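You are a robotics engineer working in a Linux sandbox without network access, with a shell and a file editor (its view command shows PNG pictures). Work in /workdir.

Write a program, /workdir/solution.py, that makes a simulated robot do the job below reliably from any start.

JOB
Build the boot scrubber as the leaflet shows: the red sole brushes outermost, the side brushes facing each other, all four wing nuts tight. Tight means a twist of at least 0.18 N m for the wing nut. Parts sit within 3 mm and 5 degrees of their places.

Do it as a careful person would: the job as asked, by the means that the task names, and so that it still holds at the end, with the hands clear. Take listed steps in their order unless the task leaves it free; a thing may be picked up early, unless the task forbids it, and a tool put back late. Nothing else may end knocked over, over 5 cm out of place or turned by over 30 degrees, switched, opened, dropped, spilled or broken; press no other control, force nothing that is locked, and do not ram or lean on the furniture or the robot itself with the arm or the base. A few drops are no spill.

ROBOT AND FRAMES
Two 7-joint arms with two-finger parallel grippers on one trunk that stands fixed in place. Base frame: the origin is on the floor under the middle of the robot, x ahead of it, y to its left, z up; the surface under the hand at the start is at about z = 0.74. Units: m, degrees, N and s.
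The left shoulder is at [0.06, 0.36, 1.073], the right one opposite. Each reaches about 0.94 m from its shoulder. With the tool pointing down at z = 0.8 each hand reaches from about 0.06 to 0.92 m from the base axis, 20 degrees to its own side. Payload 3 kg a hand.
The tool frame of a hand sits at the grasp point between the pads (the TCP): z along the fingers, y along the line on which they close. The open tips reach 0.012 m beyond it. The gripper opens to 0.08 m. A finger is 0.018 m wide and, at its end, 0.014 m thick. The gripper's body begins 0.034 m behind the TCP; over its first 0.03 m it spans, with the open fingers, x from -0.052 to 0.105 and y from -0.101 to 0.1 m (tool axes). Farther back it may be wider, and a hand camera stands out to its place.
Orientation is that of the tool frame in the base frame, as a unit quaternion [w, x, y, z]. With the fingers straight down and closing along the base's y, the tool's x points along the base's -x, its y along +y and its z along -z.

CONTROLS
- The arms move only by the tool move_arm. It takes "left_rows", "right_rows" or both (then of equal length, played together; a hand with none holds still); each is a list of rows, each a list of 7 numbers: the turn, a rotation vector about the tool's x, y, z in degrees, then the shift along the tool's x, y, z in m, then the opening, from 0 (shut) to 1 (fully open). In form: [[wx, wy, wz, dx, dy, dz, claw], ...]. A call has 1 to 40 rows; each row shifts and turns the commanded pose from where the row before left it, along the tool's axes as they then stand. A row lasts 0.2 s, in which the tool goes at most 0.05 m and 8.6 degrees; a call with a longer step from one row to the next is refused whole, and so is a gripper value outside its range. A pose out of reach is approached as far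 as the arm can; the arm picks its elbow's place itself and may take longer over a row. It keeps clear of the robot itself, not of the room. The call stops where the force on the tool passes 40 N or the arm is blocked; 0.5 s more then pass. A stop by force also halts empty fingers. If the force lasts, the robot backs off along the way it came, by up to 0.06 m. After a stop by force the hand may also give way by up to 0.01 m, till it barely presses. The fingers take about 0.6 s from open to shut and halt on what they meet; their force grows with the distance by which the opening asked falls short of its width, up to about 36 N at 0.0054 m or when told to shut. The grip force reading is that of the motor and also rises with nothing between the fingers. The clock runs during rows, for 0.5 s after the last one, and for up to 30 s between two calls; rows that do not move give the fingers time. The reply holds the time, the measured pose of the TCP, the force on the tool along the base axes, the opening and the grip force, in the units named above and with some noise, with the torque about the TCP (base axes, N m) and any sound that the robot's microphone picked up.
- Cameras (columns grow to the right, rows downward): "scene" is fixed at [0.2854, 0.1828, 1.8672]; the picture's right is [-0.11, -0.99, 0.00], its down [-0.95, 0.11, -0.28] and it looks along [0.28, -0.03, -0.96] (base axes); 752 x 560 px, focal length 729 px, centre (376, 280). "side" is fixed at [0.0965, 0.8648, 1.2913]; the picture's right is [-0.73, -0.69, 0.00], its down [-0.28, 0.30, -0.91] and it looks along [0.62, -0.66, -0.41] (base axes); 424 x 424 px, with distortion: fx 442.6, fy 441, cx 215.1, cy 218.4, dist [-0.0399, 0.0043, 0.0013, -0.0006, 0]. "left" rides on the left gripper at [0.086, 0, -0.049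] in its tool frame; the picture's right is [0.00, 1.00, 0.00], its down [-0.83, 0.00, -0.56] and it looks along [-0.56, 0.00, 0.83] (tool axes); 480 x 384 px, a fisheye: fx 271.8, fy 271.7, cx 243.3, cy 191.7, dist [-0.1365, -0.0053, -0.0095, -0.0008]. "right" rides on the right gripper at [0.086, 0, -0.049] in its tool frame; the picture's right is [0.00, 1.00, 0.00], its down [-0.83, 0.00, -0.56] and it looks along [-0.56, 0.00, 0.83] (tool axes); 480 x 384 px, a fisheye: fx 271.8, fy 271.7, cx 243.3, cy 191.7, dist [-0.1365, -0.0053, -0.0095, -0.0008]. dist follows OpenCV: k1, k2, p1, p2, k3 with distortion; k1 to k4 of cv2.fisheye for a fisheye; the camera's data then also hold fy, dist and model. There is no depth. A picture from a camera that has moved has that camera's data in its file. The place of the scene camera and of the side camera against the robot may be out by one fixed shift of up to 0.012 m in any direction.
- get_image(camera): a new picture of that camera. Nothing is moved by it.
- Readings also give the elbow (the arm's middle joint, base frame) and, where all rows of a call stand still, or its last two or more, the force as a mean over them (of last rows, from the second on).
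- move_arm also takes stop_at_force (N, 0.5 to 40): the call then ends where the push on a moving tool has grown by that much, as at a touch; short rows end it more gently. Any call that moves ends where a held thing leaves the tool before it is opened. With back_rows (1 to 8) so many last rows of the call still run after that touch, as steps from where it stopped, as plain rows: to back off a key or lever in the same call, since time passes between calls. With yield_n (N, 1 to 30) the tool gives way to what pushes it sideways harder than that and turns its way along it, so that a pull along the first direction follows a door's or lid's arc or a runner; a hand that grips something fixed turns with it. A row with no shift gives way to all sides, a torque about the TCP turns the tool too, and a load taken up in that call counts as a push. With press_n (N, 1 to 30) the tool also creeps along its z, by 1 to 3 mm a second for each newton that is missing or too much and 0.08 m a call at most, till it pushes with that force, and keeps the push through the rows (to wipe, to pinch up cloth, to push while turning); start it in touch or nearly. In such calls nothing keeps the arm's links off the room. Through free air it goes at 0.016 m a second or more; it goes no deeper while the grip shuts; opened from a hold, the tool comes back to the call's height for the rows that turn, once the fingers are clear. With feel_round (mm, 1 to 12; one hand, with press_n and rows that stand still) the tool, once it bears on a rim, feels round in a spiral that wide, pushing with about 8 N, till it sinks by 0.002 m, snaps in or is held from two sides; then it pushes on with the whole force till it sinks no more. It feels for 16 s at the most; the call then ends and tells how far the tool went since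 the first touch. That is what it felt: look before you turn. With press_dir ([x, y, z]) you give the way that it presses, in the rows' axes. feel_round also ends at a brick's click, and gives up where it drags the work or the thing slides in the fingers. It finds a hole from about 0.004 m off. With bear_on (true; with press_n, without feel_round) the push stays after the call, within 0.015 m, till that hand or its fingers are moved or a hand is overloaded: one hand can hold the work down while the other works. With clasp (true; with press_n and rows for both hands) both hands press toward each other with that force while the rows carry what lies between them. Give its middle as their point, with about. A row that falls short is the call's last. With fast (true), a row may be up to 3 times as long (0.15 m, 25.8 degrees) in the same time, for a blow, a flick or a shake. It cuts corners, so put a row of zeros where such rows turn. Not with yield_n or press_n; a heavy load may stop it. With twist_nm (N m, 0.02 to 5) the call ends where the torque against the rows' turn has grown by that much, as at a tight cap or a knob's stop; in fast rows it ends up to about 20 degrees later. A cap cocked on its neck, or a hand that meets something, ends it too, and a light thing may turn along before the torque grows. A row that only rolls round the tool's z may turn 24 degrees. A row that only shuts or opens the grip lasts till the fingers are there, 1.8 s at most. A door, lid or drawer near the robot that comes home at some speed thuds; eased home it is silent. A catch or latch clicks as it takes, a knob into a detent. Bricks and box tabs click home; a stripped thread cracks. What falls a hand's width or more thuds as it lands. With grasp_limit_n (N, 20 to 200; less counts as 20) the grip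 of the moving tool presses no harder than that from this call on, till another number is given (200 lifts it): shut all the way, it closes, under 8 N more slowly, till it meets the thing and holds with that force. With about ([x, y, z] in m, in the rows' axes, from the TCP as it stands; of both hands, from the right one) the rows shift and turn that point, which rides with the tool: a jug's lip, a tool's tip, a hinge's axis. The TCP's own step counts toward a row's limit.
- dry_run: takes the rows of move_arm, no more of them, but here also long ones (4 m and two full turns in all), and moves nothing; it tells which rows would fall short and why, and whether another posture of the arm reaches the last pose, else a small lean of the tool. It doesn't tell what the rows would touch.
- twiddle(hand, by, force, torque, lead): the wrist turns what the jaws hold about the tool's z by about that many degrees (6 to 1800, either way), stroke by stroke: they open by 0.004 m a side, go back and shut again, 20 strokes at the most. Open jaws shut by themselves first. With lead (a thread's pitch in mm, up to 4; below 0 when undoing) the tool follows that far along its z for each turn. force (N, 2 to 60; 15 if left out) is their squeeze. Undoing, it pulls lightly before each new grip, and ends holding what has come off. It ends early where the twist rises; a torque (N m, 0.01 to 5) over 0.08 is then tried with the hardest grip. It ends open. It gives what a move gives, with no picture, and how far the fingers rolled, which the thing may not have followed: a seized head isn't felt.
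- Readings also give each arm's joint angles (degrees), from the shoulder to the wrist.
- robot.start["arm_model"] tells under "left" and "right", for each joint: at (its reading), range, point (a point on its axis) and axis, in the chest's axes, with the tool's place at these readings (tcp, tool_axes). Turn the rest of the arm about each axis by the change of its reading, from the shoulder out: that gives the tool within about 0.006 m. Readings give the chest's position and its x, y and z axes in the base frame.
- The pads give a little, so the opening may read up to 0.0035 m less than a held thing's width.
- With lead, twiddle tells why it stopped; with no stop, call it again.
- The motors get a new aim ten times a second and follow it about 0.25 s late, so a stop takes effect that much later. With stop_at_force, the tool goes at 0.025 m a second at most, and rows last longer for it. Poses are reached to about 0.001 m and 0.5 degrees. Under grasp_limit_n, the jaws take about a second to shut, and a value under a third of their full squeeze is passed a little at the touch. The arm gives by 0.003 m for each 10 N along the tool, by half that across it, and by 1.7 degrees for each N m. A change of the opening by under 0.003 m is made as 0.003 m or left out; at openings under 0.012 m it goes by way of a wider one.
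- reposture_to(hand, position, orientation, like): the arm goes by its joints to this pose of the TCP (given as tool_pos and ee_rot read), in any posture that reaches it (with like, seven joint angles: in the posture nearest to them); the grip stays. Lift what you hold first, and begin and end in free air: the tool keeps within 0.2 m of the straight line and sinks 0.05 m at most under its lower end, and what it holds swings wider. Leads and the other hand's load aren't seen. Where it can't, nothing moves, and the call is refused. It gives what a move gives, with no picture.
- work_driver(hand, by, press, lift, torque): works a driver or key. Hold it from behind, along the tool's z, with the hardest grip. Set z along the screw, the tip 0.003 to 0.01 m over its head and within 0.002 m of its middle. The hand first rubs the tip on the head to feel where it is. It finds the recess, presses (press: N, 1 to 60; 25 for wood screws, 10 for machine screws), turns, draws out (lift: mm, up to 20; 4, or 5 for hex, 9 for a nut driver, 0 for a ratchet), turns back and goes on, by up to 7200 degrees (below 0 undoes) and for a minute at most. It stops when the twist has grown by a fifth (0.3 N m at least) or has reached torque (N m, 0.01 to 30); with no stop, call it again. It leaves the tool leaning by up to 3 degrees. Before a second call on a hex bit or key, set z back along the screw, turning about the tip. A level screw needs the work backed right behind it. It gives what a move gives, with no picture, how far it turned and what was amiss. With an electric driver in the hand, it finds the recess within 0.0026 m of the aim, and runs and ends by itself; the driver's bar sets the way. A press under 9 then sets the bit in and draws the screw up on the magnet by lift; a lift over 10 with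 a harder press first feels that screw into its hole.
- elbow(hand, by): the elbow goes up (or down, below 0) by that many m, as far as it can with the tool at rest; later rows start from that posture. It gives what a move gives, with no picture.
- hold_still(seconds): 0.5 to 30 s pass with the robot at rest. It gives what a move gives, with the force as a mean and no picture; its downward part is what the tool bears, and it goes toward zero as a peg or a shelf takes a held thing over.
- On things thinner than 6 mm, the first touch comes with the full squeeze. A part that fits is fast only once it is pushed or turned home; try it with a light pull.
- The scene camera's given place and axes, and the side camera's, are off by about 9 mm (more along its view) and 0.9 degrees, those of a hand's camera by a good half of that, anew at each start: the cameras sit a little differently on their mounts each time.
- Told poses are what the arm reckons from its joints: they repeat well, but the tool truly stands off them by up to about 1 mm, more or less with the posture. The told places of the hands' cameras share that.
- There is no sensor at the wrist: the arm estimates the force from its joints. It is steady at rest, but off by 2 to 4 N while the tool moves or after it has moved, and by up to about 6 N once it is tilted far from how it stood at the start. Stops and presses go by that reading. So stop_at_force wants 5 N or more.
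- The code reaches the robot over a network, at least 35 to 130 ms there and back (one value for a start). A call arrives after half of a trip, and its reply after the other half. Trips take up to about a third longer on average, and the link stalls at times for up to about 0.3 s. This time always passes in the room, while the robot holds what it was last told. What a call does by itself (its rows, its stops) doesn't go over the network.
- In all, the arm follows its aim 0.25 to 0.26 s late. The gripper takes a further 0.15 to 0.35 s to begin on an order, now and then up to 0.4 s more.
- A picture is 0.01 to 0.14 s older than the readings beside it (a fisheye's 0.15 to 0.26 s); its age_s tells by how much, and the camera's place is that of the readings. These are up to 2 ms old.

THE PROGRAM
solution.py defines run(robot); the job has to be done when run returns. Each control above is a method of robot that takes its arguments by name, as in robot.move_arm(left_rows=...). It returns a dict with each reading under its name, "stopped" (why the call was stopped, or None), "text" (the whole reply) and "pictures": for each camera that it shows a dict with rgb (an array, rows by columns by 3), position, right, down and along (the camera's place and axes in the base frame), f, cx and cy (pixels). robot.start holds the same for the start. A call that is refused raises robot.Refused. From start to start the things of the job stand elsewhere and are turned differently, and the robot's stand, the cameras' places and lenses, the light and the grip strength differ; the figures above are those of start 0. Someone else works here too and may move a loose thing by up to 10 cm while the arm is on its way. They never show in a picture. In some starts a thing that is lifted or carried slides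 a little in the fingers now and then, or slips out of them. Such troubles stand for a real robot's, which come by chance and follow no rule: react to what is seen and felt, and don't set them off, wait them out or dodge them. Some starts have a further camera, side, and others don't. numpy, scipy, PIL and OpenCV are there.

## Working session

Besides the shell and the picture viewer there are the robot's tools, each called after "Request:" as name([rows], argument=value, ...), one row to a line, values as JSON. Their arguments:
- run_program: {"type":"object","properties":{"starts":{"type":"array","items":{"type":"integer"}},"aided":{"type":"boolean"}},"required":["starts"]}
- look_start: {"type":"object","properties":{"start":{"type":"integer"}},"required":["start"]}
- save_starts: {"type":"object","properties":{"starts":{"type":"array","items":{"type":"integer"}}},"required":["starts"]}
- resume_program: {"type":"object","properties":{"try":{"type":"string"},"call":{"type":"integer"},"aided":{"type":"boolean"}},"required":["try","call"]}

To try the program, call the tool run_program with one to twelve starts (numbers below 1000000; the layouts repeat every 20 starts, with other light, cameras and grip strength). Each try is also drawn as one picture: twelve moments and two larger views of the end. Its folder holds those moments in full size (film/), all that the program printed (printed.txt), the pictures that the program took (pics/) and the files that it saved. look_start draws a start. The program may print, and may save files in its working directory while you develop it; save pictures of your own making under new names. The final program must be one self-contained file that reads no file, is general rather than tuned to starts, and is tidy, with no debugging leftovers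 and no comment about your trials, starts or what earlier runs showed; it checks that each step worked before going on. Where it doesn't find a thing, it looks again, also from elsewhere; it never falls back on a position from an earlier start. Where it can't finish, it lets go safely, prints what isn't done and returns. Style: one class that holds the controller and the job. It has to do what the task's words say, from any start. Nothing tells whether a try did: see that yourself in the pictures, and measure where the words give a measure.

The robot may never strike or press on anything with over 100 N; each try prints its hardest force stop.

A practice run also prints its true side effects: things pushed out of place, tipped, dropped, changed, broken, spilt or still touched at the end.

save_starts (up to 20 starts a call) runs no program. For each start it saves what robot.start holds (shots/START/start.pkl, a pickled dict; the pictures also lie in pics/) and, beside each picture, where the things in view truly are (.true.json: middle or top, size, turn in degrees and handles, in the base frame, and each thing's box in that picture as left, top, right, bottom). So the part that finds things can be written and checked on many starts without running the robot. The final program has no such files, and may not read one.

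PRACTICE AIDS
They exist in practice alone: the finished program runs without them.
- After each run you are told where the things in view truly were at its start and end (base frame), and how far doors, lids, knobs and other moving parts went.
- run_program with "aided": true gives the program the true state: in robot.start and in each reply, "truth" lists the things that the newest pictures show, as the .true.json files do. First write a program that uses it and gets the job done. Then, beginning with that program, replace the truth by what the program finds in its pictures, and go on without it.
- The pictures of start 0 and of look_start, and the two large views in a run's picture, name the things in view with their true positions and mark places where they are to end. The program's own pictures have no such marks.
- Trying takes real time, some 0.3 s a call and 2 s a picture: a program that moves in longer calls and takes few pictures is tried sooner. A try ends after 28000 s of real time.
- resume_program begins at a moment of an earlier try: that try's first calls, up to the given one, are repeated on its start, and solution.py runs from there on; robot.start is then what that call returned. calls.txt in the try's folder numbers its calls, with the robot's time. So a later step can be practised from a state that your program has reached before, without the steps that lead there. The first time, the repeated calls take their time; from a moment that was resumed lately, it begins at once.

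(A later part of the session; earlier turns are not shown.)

Request:
run_program(starts=[0,2,11,17], aided=true)

```text
start 0: the program ran to its end; ended at 1956 s after 827 calls; force stops 0; side effects: none; picture: runs/012_start0/film.png
truly, at the start (base frame, m): scrubber base middle [0.675, 0.065, 0.795], turned -90.0 degrees; stiff sole brush middle [0.736, 0.419, 0.765], turned -71.0 degrees; soft sole brush middle [0.488, 0.259, 0.761], turned -149.0 degrees; soft sole brush middle [0.867, 0.469, 0.753], turned -98.0 degrees; stiff sole brush middle [0.645, 0.393, 0.765], turned -88.0 degrees; clamp bar middle [0.584, -0.185, 0.754], turned 0.0 degrees; side brush middle [0.712, -0.185, 0.767], turned 0.0 degrees; clamp bar middle [0.64, -0.185, 0.754], turned 0.0 degrees; side brush middle [0.798, -0.185, 0.767], turned 0.0 degrees; spacer middle [0.552, 0.415, 0.76], turned 113.0 degrees; spacer middle [0.747, 0.271, 0.76], turned -15.0 degrees; spacer middle [0.688, 0.28, 0.76], turned 89.0 degrees; spacer middle [0.816, 0.208, 0.749], turned -177.0 degrees; wing nut middle [0.659, -0.341, 0.756], turned -40.0 degrees; wing nut middle [0.674, -0.295, 0.756], turned 18.0 degrees; wing nut middle [0.733, -0.32, 0.758], turned -90.0 degrees
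truly, at the end (base frame, m): scrubber base middle [0.61, 0.071, 0.795], turned -89.0 degrees; stiff sole brush middle [0.54, 0.07, 0.77], turned -89.0 degrees; soft sole brush middle [0.587, 0.07, 0.77], turned 91.0 degrees; soft sole brush middle [0.632, 0.071, 0.77], turned 91.0 degrees; stiff sole brush middle [0.679, 0.071, 0.77], turned -89.0 degrees; clamp bar middle [0.61, 0.156, 0.773], turned -90.0 degrees; side brush middle [0.61, 0.142, 0.818], turned -89.0 degrees; clamp bar middle [0.61, -0.014, 0.773], turned -89.0 degrees; side brush middle [0.611, 0.0, 0.818], turned 91.0 degrees; spacer middle [0.564, -0.014, 0.789], turned 79.0 degrees; spacer middle [0.654, 0.156, 0.789], turned -38.0 degrees; spacer middle [0.562, 0.155, 0.789], turned 63.0 degrees; spacer middle [0.656, -0.014, 0.789], turned 44.0 degrees; wing nut middle [0.655, 0.156, 0.845], turned -19.0 degrees; wing nut middle [0.564, -0.015, 0.845], turned 118.0 degrees; wing nut middle [0.563, 0.155, 0.845], turned -87.0 degrees

start 2: the program ran to its end; ended at 1619 s after 697 calls; force stops 0; side effects: none; picture: runs/012_start2/film.png
truly, at the start (base frame, m): scrubber base middle [0.626, 0.01, 0.795], turned -96.0 degrees; stiff sole brush middle [0.678, 0.337, 0.765], turned -90.0 degrees; soft sole brush middle [0.478, 0.327, 0.762], turned 149.0 degrees; soft sole brush middle [0.744, 0.337, 0.765], turned -90.0 degrees; stiff sole brush middle [0.612, 0.337, 0.765], turned -90.0 degrees; clamp bar middle [0.534, -0.235, 0.754], turned 0.0 degrees; side brush middle [0.662, -0.235, 0.767], turned 0.0 degrees; clamp bar middle [0.59, -0.235, 0.754], turned 0.0 degrees; side brush middle [0.748, -0.235, 0.767], turned 0.0 degrees; spacer middle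 [0.546, 0.197, 0.76], turned -90.0 degrees; spacer middle [0.644, 0.208, 0.76], turned 54.0 degrees; spacer middle [0.707, 0.201, 0.76], turned -18.0 degrees; spacer middle [0.796, 0.175, 0.749], turned 92.0 degrees; wing nut middle [0.785, -0.384, 0.756], turned -158.0 degrees; wing nut middle [0.617, -0.37, 0.758], turned -90.0 degrees; wing nut middle [0.683, -0.37, 0.758], turned -90.0 degrees
truly, at the end (base frame, m): scrubber base middle [0.625, 0.01, 0.795], turned -96.0 degrees; stiff sole brush middle [0.694, 0.004, 0.77], turned -96.0 degrees; soft sole brush middle [0.648, 0.008, 0.77], turned 84.0 degrees; soft sole brush middle [0.602, 0.013, 0.77], turned -96.0 degrees; stiff sole brush middle [0.557, 0.017, 0.77], turned -96.0 degrees; clamp bar middle [0.634, 0.094, 0.773], turned -96.0 degrees; side brush middle [0.632, 0.082, 0.818], turned -96.0 degrees; clamp bar middle [0.616, -0.074, 0.773], turned -96.0 degrees; side brush middle [0.618, -0.061, 0.818], turned 85.0 degrees; spacer middle [0.588, 0.099, 0.789], turned -110.0 degrees; spacer middle [0.68, 0.09, 0.789], turned 47.0 degrees; spacer middle [0.57, -0.07, 0.789], turned -11.0 degrees; spacer middle [0.662, -0.078, 0.789], turned 90.0 degrees; wing nut middle [0.434, -0.238, 0.749], turned -61.0 degrees; wing nut middle [0.588, 0.099, 0.845], turned -129.0 degrees; wing nut middle [0.679, 0.09, 0.847], turned -39.0 degrees

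start 11: the program ran to its end; ended at 475 s after 235 calls; force stops 0; side effects: none; picture: runs/012_start11/film.png
truly, at the start (base frame, m): scrubber base middle [0.664, 0.026, 0.795], turned -169.0 degrees; stiff sole brush middle [0.678, 0.337, 0.765], turned -90.0 degrees; soft sole brush middle [0.446, 0.302, 0.761], turned 4.0 degrees; soft sole brush middle [0.782, 0.355, 0.765], turned -121.0 degrees; stiff sole brush middle [0.612, 0.337, 0.765], turned -90.0 degrees; clamp bar middle [0.532, -0.212, 0.754], turned -174.0 degrees; side brush middle [0.662, -0.235, 0.767], turned 0.0 degrees; clamp bar middle [0.59, -0.235, 0.754], turned 0.0 degrees; side brush middle [0.748, -0.235, 0.767], turned 0.0 degrees; spacer middle [0.421, 0.228, 0.751], turned 55.0 degrees; spacer middle [0.638, 0.178, 0.76], turned 44.0 degrees; spacer middle [0.662, 0.215, 0.76], turned -97.0 degrees; spacer middle [0.744, 0.197, 0.76], turned -90.0 degrees; wing nut middle [0.551, -0.37, 0.758], turned -90.0 degrees; wing nut middle [0.617, -0.37, 0.758], turned -90.0 degrees; wing nut middle [0.683, -0.37, 0.758], turned -90.0 degrees
truly, at the end (base frame, m): scrubber base middle [0.626, 0.026, 0.795], turned -169.0 degrees; stiff sole brush middle [0.39, -0.04, 0.756], turned -60.0 degrees; soft sole brush middle [0.621, 0.049, 0.77], turned 11.0 degrees; soft sole brush middle [0.631, 0.003, 0.77], turned 11.0 degrees; stiff sole brush middle [0.612, 0.094, 0.77], turned 11.0 degrees; clamp bar middle [0.532, -0.212, 0.754], turned -174.0 degrees; side brush middle [0.662, -0.235, 0.767], turned 0.0 degrees; clamp bar middle [0.59, -0.235, 0.754], turned 0.0 degrees; side brush middle [0.748, -0.235, 0.767], turned 0.0 degrees; spacer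 middle [0.421, 0.228, 0.751], turned 55.0 degrees; spacer middle [0.638, 0.178, 0.76], turned 44.0 degrees; spacer middle [0.662, 0.215, 0.76], turned -97.0 degrees; spacer middle [0.744, 0.197, 0.76], turned -90.0 degrees; wing nut middle [0.551, -0.37, 0.758], turned -90.0 degrees; wing nut middle [0.617, -0.37, 0.758], turned -90.0 degrees; wing nut middle [0.683, -0.37, 0.758], turned -90.0 degrees

start 17: the program ran to its end; ended at 1194 s after 518 calls; force stops 0; side effects: none; picture: runs/012_start17/film.png
truly, at the start (base frame, m): scrubber base middle [0.625, -0.035, 0.795], turned -90.0 degrees; stiff sole brush middle [0.673, 0.271, 0.765], turned -89.0 degrees; soft sole brush middle [0.471, 0.255, 0.762], turned 45.0 degrees; soft sole brush middle [0.739, 0.272, 0.765], turned -89.0 degrees; stiff sole brush middle [0.585, 0.327, 0.765], turned -89.0 degrees; clamp bar middle [0.534, -0.285, 0.754], turned 0.0 degrees; side brush middle [0.662, -0.285, 0.767], turned 0.0 degrees; clamp bar middle [0.59, -0.285, 0.754], turned 0.0 degrees; side brush middle [0.734, -0.284, 0.767], turned -3.0 degrees; spacer middle [0.556, 0.153, 0.76], turned 173.0 degrees; spacer middle [0.685, 0.106, 0.76], turned 111.0 degrees; spacer middle [0.6, 0.126, 0.76], turned -63.0 degrees; spacer middle [0.795, 0.266, 0.749], turned -81.0 degrees; wing nut middle [0.584, -0.445, 0.756], turned 144.0 degrees; wing nut middle [0.634, -0.423, 0.756], turned 157.0 degrees; wing nut middle [0.69, -0.405, 0.756], turned 110.0 degrees
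truly, at the end (base frame, m): scrubber base middle [0.624, -0.036, 0.795], turned -90.0 degrees; stiff sole brush middle [0.693, -0.036, 0.77], turned -90.0 degrees; soft sole brush middle [0.647, -0.036, 0.77], turned -90.0 degrees; soft sole brush middle [0.601, -0.036, 0.77], turned -90.0 degrees; stiff sole brush middle [0.555, -0.036, 0.77], turned -90.0 degrees; clamp bar middle [0.625, -0.122, 0.773], turned -90.0 degrees; side brush middle [0.624, 0.035, 0.818], turned -90.0 degrees; clamp bar middle [0.623, 0.049, 0.773], turned -90.0 degrees; side brush middle [0.625, -0.108, 0.818], turned 90.0 degrees; spacer middle [0.67, -0.121, 0.789], turned 162.0 degrees; spacer middle [0.669, 0.049, 0.789], turned 148.0 degrees; spacer middle [0.578, -0.121, 0.789], turned -19.0 degrees; spacer middle [0.579, 0.049, 0.789], turned -120.0 degrees; wing nut middle [0.67, -0.121, 0.845], turned 42.0 degrees; wing nut middle [0.578, -0.121, 0.845], turned -45.0 degrees; wing nut middle [0.668, -0.414, 0.756], turned 122.0 degrees
```

```bash
cd /workdir/runs; for s in 0 2 11 17; do echo == $s; grep -E "Trying|Stopped|built|real|Error|File|Could|felt|push|survey" 012_start$s/out.txt | cut -c1-200 | head -40; done; grep -A1 "twiddle" 012_start0/calls2.txt | grep twiddle | cut -c1-330
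```

```text
== 0
50 c31 p14 survey ba65 le67 sq64 sq72 re64 re68 ye66 ye55 cl75 cl74 si62 si62 wi62 wi57 wi59 sp77 sp76 sp69 sp65 wi53 cpu 18
Trying again: the yellow sole brush has moved.
130 c69 p29 survey ba77 le77 sq72 sq70 re71 re66 ye68 ye64 cl73 cl84 si59 si65 wi59 sp77 wi59 sp77 sp67 sp70 wi61 wi55 cpu 34
Trying again: the yellow sole brush slipped out of the right hand.
303 c154 p56 survey ba75 le64 sq62 sq71 re62 re63 ye57 cl82 cl82 si67 si61 wi53 wi61 sp73 sp74 wi59 sp70 sp63 wi50 cpu 56
Trying again: the red sole brush has moved.
440 c227 p83 survey ba58 le71 sq64 sq72 re68 cl83 cl86 si66 si67 wi58 wi59 wi64 sp75 sp75 sp70 sp65 wi53 cpu 79
Trying again: the red sole brush does not sit at its place.
522 c269 p99 survey ba49 le79 sq71 sq71 re67 cl84 cl74 si66 si59 wi61 sp68 sp79 wi61 sp75 wi62 sp72 wi55 cpu 94
1447 c660 p189 felt 5.709 [-1.2  0.4  7.8][ 0.1  0.1 -0. ]
The boot scrubber is built.
real 2539 s, cpu 144 s, calls 827, pics 207
== 2
51 c31 p14 survey ba75 le64 sq59 sq61 re67 re71 ye62 ye61 cl79 cl78 si66 si69 sp74 sp76 sp73 wi60 wi56 wi58 sp60 wi56 cpu 18
Trying again: the red sole brush has moved.
178 c99 p39 survey ba62 le74 sq69 sq67 re63 re66 cl74 cl73 si71 si67 sp78 sp77 wi54 sp78 wi63 sp59 wi57 wi52 cpu 36
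237 c119 p45 felt -0.296 [-0. -0.  5.][ 0.5 -0.9 -0.2]
Trying again: the left arm cannot take the spacer that way.
521 c278 p97 survey ba47 le59 sq59 sq67 si65 si65 wi52 wi58 wi51 wi52 sp50 cpu 75
1011 c444 p134 felt 5.089 [ 1.3 -0.1  8.6][0. 0. 0.]
Trying again: the wing nut is not where it was.
Trying again: the base is not to be seen.
Trying again: the base is not to be seen.
Trying again: the base is not to be seen.
1563 c671 p186 survey ba19 le63 sq65 sq58 wi35 cpu 104
Trying again: the wing nut is not where it was.
Trying again: the right arm fell short of its aim (out of reach).
Trying again: the left arm fell short of its aim (out of reach).
Stopped: a step kept failing.
real 2134 s, cpu 106 s, calls 697, pics 196
== 11
50 c31 p14 survey ba75 le69 wi62 sq70 re70 re69 ye57 ye59 cl85 cl79 si68 si63 sp75 sp76 sp74 wi60 wi63 wi62 wi58 sp62 cpu 18
Trying again: the yellow sole brush has moved.
171 c89 p35 survey ba53 le77 sq69 sq70 re67 re71 ye58 cl77 cl72 si71 si64 sp76 sp74 sp78 wi65 wi57 wi56 wi59 sp67 cpu 35
Trying again: the left arm fell short of its aim (out of reach).
322 c167 p60 survey ba54 le70 sq62 sq72 re64 cl85 cl82 si67 si63 sp70 sp73 sp69 wi62 wi60 wi61 wi56 sp59 cpu 57
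Trying again: the left arm fell short of its aim (out of reach).
398 c205 p73 survey ba29 le68 sq60 sq67 re61 cl79 cl83 si65 si64 sp76 wi65 sp72 sp74 wi63 wi59 wi57 sp62 cpu 74
Trying again: something is in the way of the fingers at the red sole brush.
Trying again: the left arm fell short of its aim (out of reach).
Trying again: the left arm fell short of its aim (out of reach).
Trying again: the left arm fell short of its aim (out of reach).
Trying again: the left arm fell short of its aim (out of reach).
Stopped: a step kept failing.
real 544 s, cpu 86 s, calls 235, pics 84
== 17
49 c31 p14 survey ba62 le72 wi41 sq64 re66 re65 ye59 ye60 cl81 cl79 si67 si66 sp73 wi69 sp71 wi66 wi51 wi67 sp63 sp63 cpu 18
544 c295 p92 felt -1.847 [-1.4  0.3 50. ][-0.8  1.3  0.3]
Trying again: the wing nut slipped out of the right hand.
Trying again: the left arm fell short of its aim (out of reach).
Trying again: the left arm fell short of its aim (out of reach).
Trying again: the left arm fell short of its aim (out of reach).
Trying again: the left arm fell short of its aim (out of reach).
Trying again: the left arm fell short of its aim (out of reach).
Trying again: the left arm fell short of its aim (out of reach).
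Stopped: a step kept failing.
real 1618 s, cpu 77 s, calls 518, pics 137
528 1051.1 twiddle r 0 {'hand': 'right', 'by': 720, 'lead': 1, 'torque': 0.3} [0.5638, 0.1519, 0.8505] w 0.043 0.0 F [0.1, -0.2, 1.2] T [-0.06, 0.02, -0.14]  {'fingers rolled': 720.0, 'strokes': 5}
529 1118.8 twiddle r 0 {'hand': 'right', 'by': 720, 'lead': 1, 'torque': 0.3} [0.5636, 0.1524, 0.8488] w 0.0437 0.0 F [1.8, -0.9, 1.3] T [0.2, 0.13, -0.11]  {'fingers rolled': 620.0, 'strokes': 6}
618 1326.8 twiddle l 0 {'hand': 'left', 'by': 720, 'lead': 1, 'torque': 0.3} [0.6552, 0.1538, 0.8499] w 0.043 0.1 F [0.5, 0.4, -0.1] T [0.03, -0.04, -0.18]  {'fingers rolled': 720.0, 'strokes': 5}
619 1366.4 twiddle l 0 {'hand': 'left', 'by': 720, 'lead': 1, 'torque': 0.3} [0.6549, 0.1537, 0.8501] w 0.0437 0.1 F [1.7, 1.1, -0.8] T [-0.19, 0.11, 0.0] the twist at the wrist rose to the torque asked for {'fingers rolled': 213.0, 'strokes': 4}
714 1606.0 twiddle r 0 {'hand': 'right', 'by': 720, 'lead': 1, 'torque': 0.3} [0.5612, -0.0145, 0.8495] w 0.0799 0.0 F [0.6, -0.7, -0.1] T [-0.06, 0.05, -0.06]  {'fingers rolled': 720.0, 'strokes': 5}
715 1642.0 twiddle r 0 {'hand': 'right', 'by': 720, 'lead': 1, 'torque': 0.3} [0.5647, -0.0151, 0.8489] w 0.0441 0.0 F [0.3, -0.6, -1.3] T [-0.03, 0.16, -0.2] the twist at the wrist rose to the torque asked for {'fingers rolled': 228.0, 'strokes': 4}
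819 1874.1 twiddle r 0 {'hand': 'right', 'by': 720, 'lead': 1, 'torque': 0.3} [0.6565, -0.0137, 0.8498] w 0.043 0.1 F [-0.5, -1.8, 0.0] T [0.13, 0.01, -0.04]  {'fingers rolled': 720.0, 'strokes': 5}
820 1943.2 twiddle r 0 {'hand': 'right', 'by': 720, 'lead': 1, 'torque': 0.3} [0.6563, -0.0138, 0.8494] w 0.0434 0.0 F [0.7, -1.5, 1.0] T [0.23, -0.06, -0.01]  {'fingers rolled': 301.0, 'strokes': 7}
```

```bash
cd /workdir; ls; wc -l src/*.py tools/*.py; cat src/k_motion.py
```

```text
pics
runs
shots
solution.py
src
start0
tools
v
   186 src/a_geom.py
   101 src/b_models.py
   173 src/c_vision.py
   128 src/d_find.py
   235 src/e_map.py
   122 src/f_grips.py
   300 src/k_motion.py
   430 src/m_job.py
    57 tools/ba.py
    45 tools/calfit.py
    52 tools/calfit2.py
    16 tools/cam0.py
    21 tools/close20.py
    35 tools/ctl0.py
    73 tools/dev.py
    30 tools/dev_old.py
   123 tools/exp10.py
    15 tools/find20.py
    22 tools/harness.py
    61 tools/mock.py
    54 tools/partfit.py
    26 tools/rec.py
    48 tools/shapefit.py
    27 tools/t1.py
    12 tools/t10.py
    22 tools/t2.py
    15 tools/t3.py
    22 tools/t4.py
     9 tools/t5.py
    20 tools/t6.py
    12 tools/t7.py
    11 tools/t8.py
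    13 tools/t9.py
     7 tools/tr.py
  2523 total


# ---------------------------------------------------------------- the controller and the job

SIDES = {"left": 1, "right": -1}
OTHER = {"left": "right", "right": "left"}
CARRYING_HEIGHT = 0.91
TRIES = 7


class Scrubber:
    """The controller of both arms and the job that they do. A step that fails raises RuntimeError."""

    def __init__(self, robot):
        self.robot = robot
        self.reading = robot.start
        chest = pose(robot.start["chest position"], np.transpose(robot.start["chest axes"]))
        self.shoulder = {hand: apply(chest, np.array(robot.start["arm_model"][hand]["point"][0])) for hand in HANDS}
        self.biases = {hand: [] for hand in HANDS}
        self.aim = {hand: self.tool(hand) for hand in HANDS}
        self.opening = {hand: OPENING for hand in HANDS}
        self.mount = {hand: NOMINAL_MOUNT for hand in HANDS}
        self.held = {hand: None for hand in HANDS}
        self.wood = {}
        self.ground, self.table = TABLE, None
        self.base, self.base_seen_by = None, None
        self.scenery, self.loose, self.fitted = [], [], []
        self.surveys, self.surveyed = 0, False
        self.failed_grips, self.false_finds = [], []

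    # ------------------------------------------------------------ the arms

    def tool(self, hand):
        """The measured pose of the tool, in the same reckoning as its camera's pictures."""
        w, x, y, z = self.reading[hand + "_ee_rot"]
        bias = np.mean(self.biases[hand] or [0 * Z], axis=0)
        return pose(self.reading[hand + "_tool_pos"] + bias, Rotation.from_quat([x, y, z, w]).as_matrix())

    def width(self, hand):
        return self.reading[hand + "_width"]

    def azimuth(self, hand, point):
        return heading(point - self.shoulder[hand])

    def yaw_and_lean(self, hand, tool):
        """The tool's yaw, wound as the wrist can take it, and its lean from straight down."""
        x, y, z, w = Rotation.from_matrix(tool[:3, :3] @ DOWN[:3, :3].T).as_quat()
        middle = self.azimuth(hand, tool[:3, 3]) + WRIST_MIDDLE[hand]
        yaw = middle + (np.degrees(2 * np.arctan2(z, w)) - middle + 180) % 360 - 180
        return yaw, 2 * np.arctan2(np.hypot(x, y), np.hypot(z, w)) * unit(np.array([w * x + z * y, w * y - z * x, 0]))

    def spare_reach(self, hand, tool):
        """How much further the arm could stretch at this pose."""
        flange = tool[:3, 3] - WRIST_BACK * tool[:3, 2] - self.shoulder[hand]
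        along = flange @ tool[:3, 2]
        return ARM_LENGTH - np.hypot(along, np.linalg.norm(flange - along * tool[:3, 2]) - WRIST_ASIDE)

    def strain(self, hand, tool):
        """The cost of a pose for an arm: it grows towards the arm's limits and is infinite beyond them."""
        spare = self.spare_reach(hand, tool)
        if spare < 4 * MM:
            return np.inf
        yaw, lean = self.yaw_and_lean(hand, tool)
        yaw -= self.azimuth(hand, tool[:3, 3])
        wind = WRIST_RANGE - abs(yaw - WRIST_MIDDLE[hand])
        crossed = max(0, -SIDES[hand] * tool[1, 3] - 0.05)
        return np.inf if wind < 8 else (200 * max(0, 0.03 - spare) + max(0, 40 - wind) / 10 + abs(yaw) / 180
                                        + np.linalg.norm(lean) + 10 * crossed)

    def poses_along(self, hand, goals, step=0.045, swing=8.0):
        """The aim and the poses, so many m and degrees apart, that lead from it through the goals."""
        poses = [self.aim[hand]]
        for goal in goals:
            start = poses[-1]
            (yaw0, lean0), (yaw1, lean1) = self.yaw_and_lean(hand, start), self.yaw_and_lean(hand, goal)
            turned = abs(yaw1 - yaw0) + np.degrees(np.linalg.norm(lean1 - lean0))
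            count = int(np.ceil(max(distance(start, goal) / step, turned / swing) - 1e-6))
            poses += [pose(start[:3, 3] + t * (goal[:3, 3] - start[:3, 3])) @ turn(Z, yaw0 + t * (yaw1 - yaw0))
                      @ nudge([0, 0, 0, *(lean0 + t * (lean1 - lean0))]) @ DOWN for t in np.arange(1, count + 1) / count]
        return poses

    def rows(self, hand, poses):
        claw = min(1.0, self.opening[hand] / OPENING)
        return [[*map(float, rotation_vector(a, b)), *map(float, (inverse(a) @ b)[:3, 3]), claw] for a, b in zip(poses, poses[1:])]

    def play(self, hand, poses, **options):
        """Runs the rows from the aim through the poses, and tells whether a touch or a twist ended them."""
        for first in range(0, len(poses) - 1, 40):
            part = poses[first:first + 41]
            self.reading = self.robot.move_arm(**{hand + "_rows": self.rows(hand, part)}, **options)
            short = any("out of reach" in key for key in self.reading)
            halted = self.reading["stopped"] or short
            self.aim[hand] = self.tool(hand) if halted or "press_n" in options else part[-1]
            if self.held[hand] and self.width(hand) < 3 * MM:
                raise RuntimeError(f"the {self.held[hand].kind} slipped out of the {hand} hand")
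            if short or halted and not options:
                raise RuntimeError(f"the {hand} arm fell short of its aim ({self.reading['stopped'] or 'out of reach'})")
            if halted:
                return True
        return False

    def move(self, hand, *goals, step=0.045):
        """Moves through free air and comes to rest; what the arm is then off is taken into the aim."""
        poses = self.poses_along(hand, goals, step)
        self.play(hand, poses + poses[-1:] * 2)
        aim, tool = self.aim[hand], self.tool(hand)
        gain = 1.0 if distance(aim, tool) > 1.5 * MM or angle(aim, tool) > 1 else 0.3
        self.aim[hand] = aim @ nudge(gain * np.array([*(inverse(aim) @ tool)[:3, 3], *np.radians(rotation_vector(aim, tool))]))

    def feel_towards(self, hand, goal, force=8):
        """Moves slowly till the goal or a touch, and tells how far from the goal it ended."""
        touched = self.play(hand, self.poses_along(hand, [goal], 3 * MM), stop_at_force=force)
        return distance(self.aim[hand], goal) if touched else 0.0

    def set_fingers(self, hand, opening):
        self.opening[hand] = opening
        self.play(hand, [self.aim[hand]] * 2)

    def can_move(self, hand, *goals):
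        rows = self.rows(hand, self.poses_along(hand, goals, 0.2, 40))
        return not rows or "fall short" not in self.robot.dry_run(**{hand + "_rows": rows})["text"]

    def outer_points(self, hand):
        """Points on the hand and on what it holds, in the tool's frame."""
        held, opening = self.held[hand], round(max(self.width(hand), self.opening[hand]) / MM)
        points = hand_points(opening, opening)
        return np.vstack([points, apply(held.pose, np.vstack([held.model.points, held.model.corners]))]) if held else points

    def route(self, hand, goal):
        """The stations on a clear way to a goal: straight, or else up, across as far back as is needed, and down."""
        heights, points = widened(self.heights(), 12), self.outer_points(hand)

        def is_clear(poses):
            swept = apply(np.array(poses), points)
            return (swept[..., 2] > heights[cells(swept)] + 12 * MM).all()

        if not self.held[hand] and is_clear(self.poses_along(hand, [goal], 0.015, 5)):
            return [goal]
        for back, height in product((0, 0.05, 0.1, 0.16, 0.24), (CARRYING_HEIGHT, CARRYING_HEIGHT + 0.05)):
            start, end = (shift(z=max(0, height - tool[2, 3])) @ tool for tool in (self.aim[hand], goal))
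            limit = max(start[0, 3], end[0, 3]) - back
            stations = [start, *(shift(x=min(0, limit - tool[0, 3])) @ tool for tool in (start, end)), end]
            if is_clear(self.poses_along(hand, stations, 0.015, 5)[len(self.poses_along(hand, [start], 0.015, 5)) - 1:]):
                break
        return [*stations, goal]

    def travel(self, hand, goal):
        self.move(hand, *self.route(hand, goal))

    def park(self, hand):
        place = shift(0.33, SIDES[hand] * 0.5, 1.05) @ DOWN
        if distance(self.aim[hand], place) > 0.02:
            self.opening[hand] = OPENING
            self.travel(hand, place)

    # ------------------------------------------------------------ looking

    def assembly(self):
        return [self.base] + [thing_at(part.kind, self.base.pose @ part.pose) for part in self.fitted] if self.base else []

    def things(self):
        return self.assembly() + self.scenery + self.loose

    def heights(self, left_out=()):
        return height_map([thing for thing in self.things() if all(thing is not other for other in left_out)], self.ground)

    def look(self, hand):
        """A new view from a hand that stands still."""
        view = make_view(self.robot.get_image(camera=hand)["pictures"][hand], self.mount[hand], self.width(hand))
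        before = self.tool(hand)
        self.biases[hand].append(view.tool[:3, 3] - self.reading[hand + "_tool_pos"])
        self.aim[hand] = pose(self.tool(hand)[:3, 3] - before[:3, 3]) @ self.aim[hand]
        if self.held[hand]:
            view.held = [(self.held[hand].model.solids, view.tool @ self.held[hand].pose)]
        if hand in self.wood:
            read_colours(view, self.wood[hand])
        return view

    def viewpoint(self, hand, target, back, swing):
        """A tool pose in reach that shows a point from that far, swung so many degrees from the arm's own direction."""
        for pitch in (0, -5, -10):
            attitude = turn(Z, self.azimuth(hand, target) - SIDES[hand] * swing) @ turn(Y, pitch) @ DOWN
            camera = attitude @ NOMINAL_MOUNT @ turn(X, 7)
            tool = pose(target - back * camera[:3, 2] - camera[:3, 3]) @ attitude
            if self.spare_reach(hand, tool) > 0.015:
                break
        while self.spare_reach(hand, tool) < 0.015:
            tool = pose(0.005 * unit(self.shoulder[hand] - tool[:3, 3])) @ tool
        return tool

    def look_at(self, hand, thing, back, swings):
        """A view of a thing with the first of these swings, and from about so far, that is clear and unhidden."""
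        heights, points = widened(self.heights(), 12), self.outer_points(hand)
        target, surface = middle_of(thing), apply(thing.pose, thing.model.patches[:100:3, :3])
        blockers = [] if thing is self.base else solids_of(neighbours(thing, self.things()))
        options = []
        for (rank, swing), further in product(enumerate(swings), (0, 0.03, 0.06, 0.12)):
            tool = self.viewpoint(hand, target, back + further, swing)
            eye, swept = (tool @ NOMINAL_MOUNT)[:3, 3], apply(tool, points)
            hidden = sum(hidden_by(solids, apply(inverse(where), eye), apply(inverse(where), surface + MM * Z)).mean() for solids, where in blockers)
            touching = (swept[:, 2] < heights[cells(swept)] + 12 * MM).any()
            options.append((rank + 30 * further + 15 * hidden + 100 * touching, tool))
        self.travel(hand, min(options, key=lambda option: option[0])[1])
        return self.look(hand)

    def look_around(self, hand, thing, back):
        """Two views of a thing from different sides."""
        self.park(OTHER[hand])
        if not self.held[hand]:
            self.opening[hand] = OPENING
        return [self.look_at(hand, thing, back, swings) for swings in ((0, -20, 20), (75, -75, 100))]

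    def scan(self, hand):
        """Views of the hand's half of the table, from other places than the last time."""
        ahead, inward, height, yaw = ((0, 0, 1.02, 0), (0.04, 0.06, 0.97, 20), (-0.05, -0.05, 1.05, -20))[self.surveys % 3]
        self.park(OTHER[hand])
        self.opening[hand], views = OPENING, []
        for x, y in ((0.42, 0.44), (0.70, 0.44), (0.70, 0.13), (0.42, 0.13)):
            self.travel(hand, shift(x + ahead, SIDES[hand] * (y - inward), height) @ turn(Z, SIDES[hand] * yaw) @ turn(Y, 8) @ DOWN)
            views.append(self.look(hand))
        return views

    def find_base(self, views):
        found = search(views, [BASE], [], table_top(views), 1, 0.15)
        if not found:
            raise RuntimeError("the base is not to be seen")
        if self.base:
            found[0].pose = min((found[0].pose, found[0].pose @ turn(Z, 180)), key=lambda placed: angle(placed, self.base.pose))
        self.base, self.base_seen_by = found[0], None

    def calibrate_cameras(self, scans):
        """Finds how each camera truly sits on its hand, from views of the base and of the hand's own fingers."""
        fingers = {}
        for hand, views in scans.items():
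            fingers[hand] = Record(**{**vars(views[0]), "gradient": gradient_of(np.mean([view.rgb for view in views], axis=0))})
            self.mount[hand] = mount_from_fingers(fingers[hand])
            self.wood[hand] = np.median([wood_colour(view.rgb) for view in views], axis=0)
            for view in views:
                view.camera = view.tool @ self.mount[hand]
                read_colours(view, self.wood[hand])
        self.find_base(scans["left"] + scans["right"])
        for hand in ("right", "left"):
            self.park(OTHER[hand])
            views = scans[hand] + [self.look_at(hand, self.base, 0.26, [swing]) for swing in (-75, 0, 75)]
            self.mount[hand], self.base.pose = calibrate(views, fingers[hand], self.mount[hand], self.base.pose)
            for view in views:
                view.camera = view.tool @ self.mount[hand]
            if edge_support(views, self.base.model, self.base.pose) < 0.4:
                self.wood = {}
                raise RuntimeError(f"the {hand} camera's pictures of the base do not agree")

    def survey(self):
        """Looks over the whole table and finds everything on it anew."""
        scans = {hand: self.scan(hand) for hand in HANDS}
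        views = scans["left"] + scans["right"]
        self.surveys += 1
        if self.wood and self.base:
            self.find_base(views)
        else:
            self.calibrate_cameras(scans)
        self.table = table_top(views)
        self.scenery, self.loose = sorted_out(views, self.base, self.assembly()[1:], self.table, 0.36 if self.surveys == 1 else 0.28)
        self.ground = cloth_heights(views, self.things(), self.table)
        self.surveyed = True

    def measure_base(self, hand):
        """Takes the base's pose anew with the hand that is to work on it, and gives the views."""
        views = self.look_around(hand, self.base, 0.25)
        blockers = solids_of(self.assembly()[1:] + neighbours(self.base, self.loose))
        placed = refine(views, self.base.model, self.base.pose, springs((5, 5, 0.01), (0.01, 0.01, 3)), (6, 4, 2, 1, 1), blockers)
        support = edge_support(views, self.base.model, placed, blockers)
        self.note("base", hand, show(inverse(self.base.pose) @ placed), support)
        if support < 0.35:
            raise RuntimeError("the base is not where it was")
        self.base.pose, self.base_seen_by = placed, hand
        return views

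    def inspect(self, hand, thing):
        """Takes a loose part's pose anew from close by, and gives the views."""
        views = self.look_around(hand, thing, 0.2 if is_long(thing.kind) else 0.16)
        found = fit_again(views, thing, neighbours(thing, self.things()), 15 * MM)
        self.note("inspect", thing.kind, found.merit, show(found.pose), "moved", distance(found.pose, thing.pose) / MM)
        if found.merit < 0.38:
            self.false_finds.append(middle_of(thing))
            raise RuntimeError(f"the {thing.kind} is not where it was")
        thing.pose = found.pose
        return views

    def check_hold(self, hand):
        """Looks at the part in the hand, takes up where it has slid to, if it has, and gives the view."""
        view, held = self.look(hand), self.held[hand]
        expected, stiffness = view.tool @ held.pose, springs((3, 0.1, 3), (0.1, 5, 0.1), view.tool)
        views = [Record(**{**vars(view), "held": []})]
        fits = [refine(views, held.model, expected, stiffness, reaches) for reaches in ((2, 1, 1), (12, 8, 5, 3, 2, 1, 1))]
        near, far = (judged(views, held.kind, placed) for placed in fits)
        found = far if far.merit > 1.1 * near.merit else near
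        self.note("hold", held.kind, near.merit, far.merit, show(inverse(view.tool) @ found.pose @ inverse(held.pose)))
        if np.linalg.norm(middle_of(found) - apply(expected, held.model.middle)) > 2 * MM or angle(found.pose, expected) > (1.5 if is_long(held.kind) else 5):
            held.pose = inverse(view.tool) @ found.pose
        return view
```

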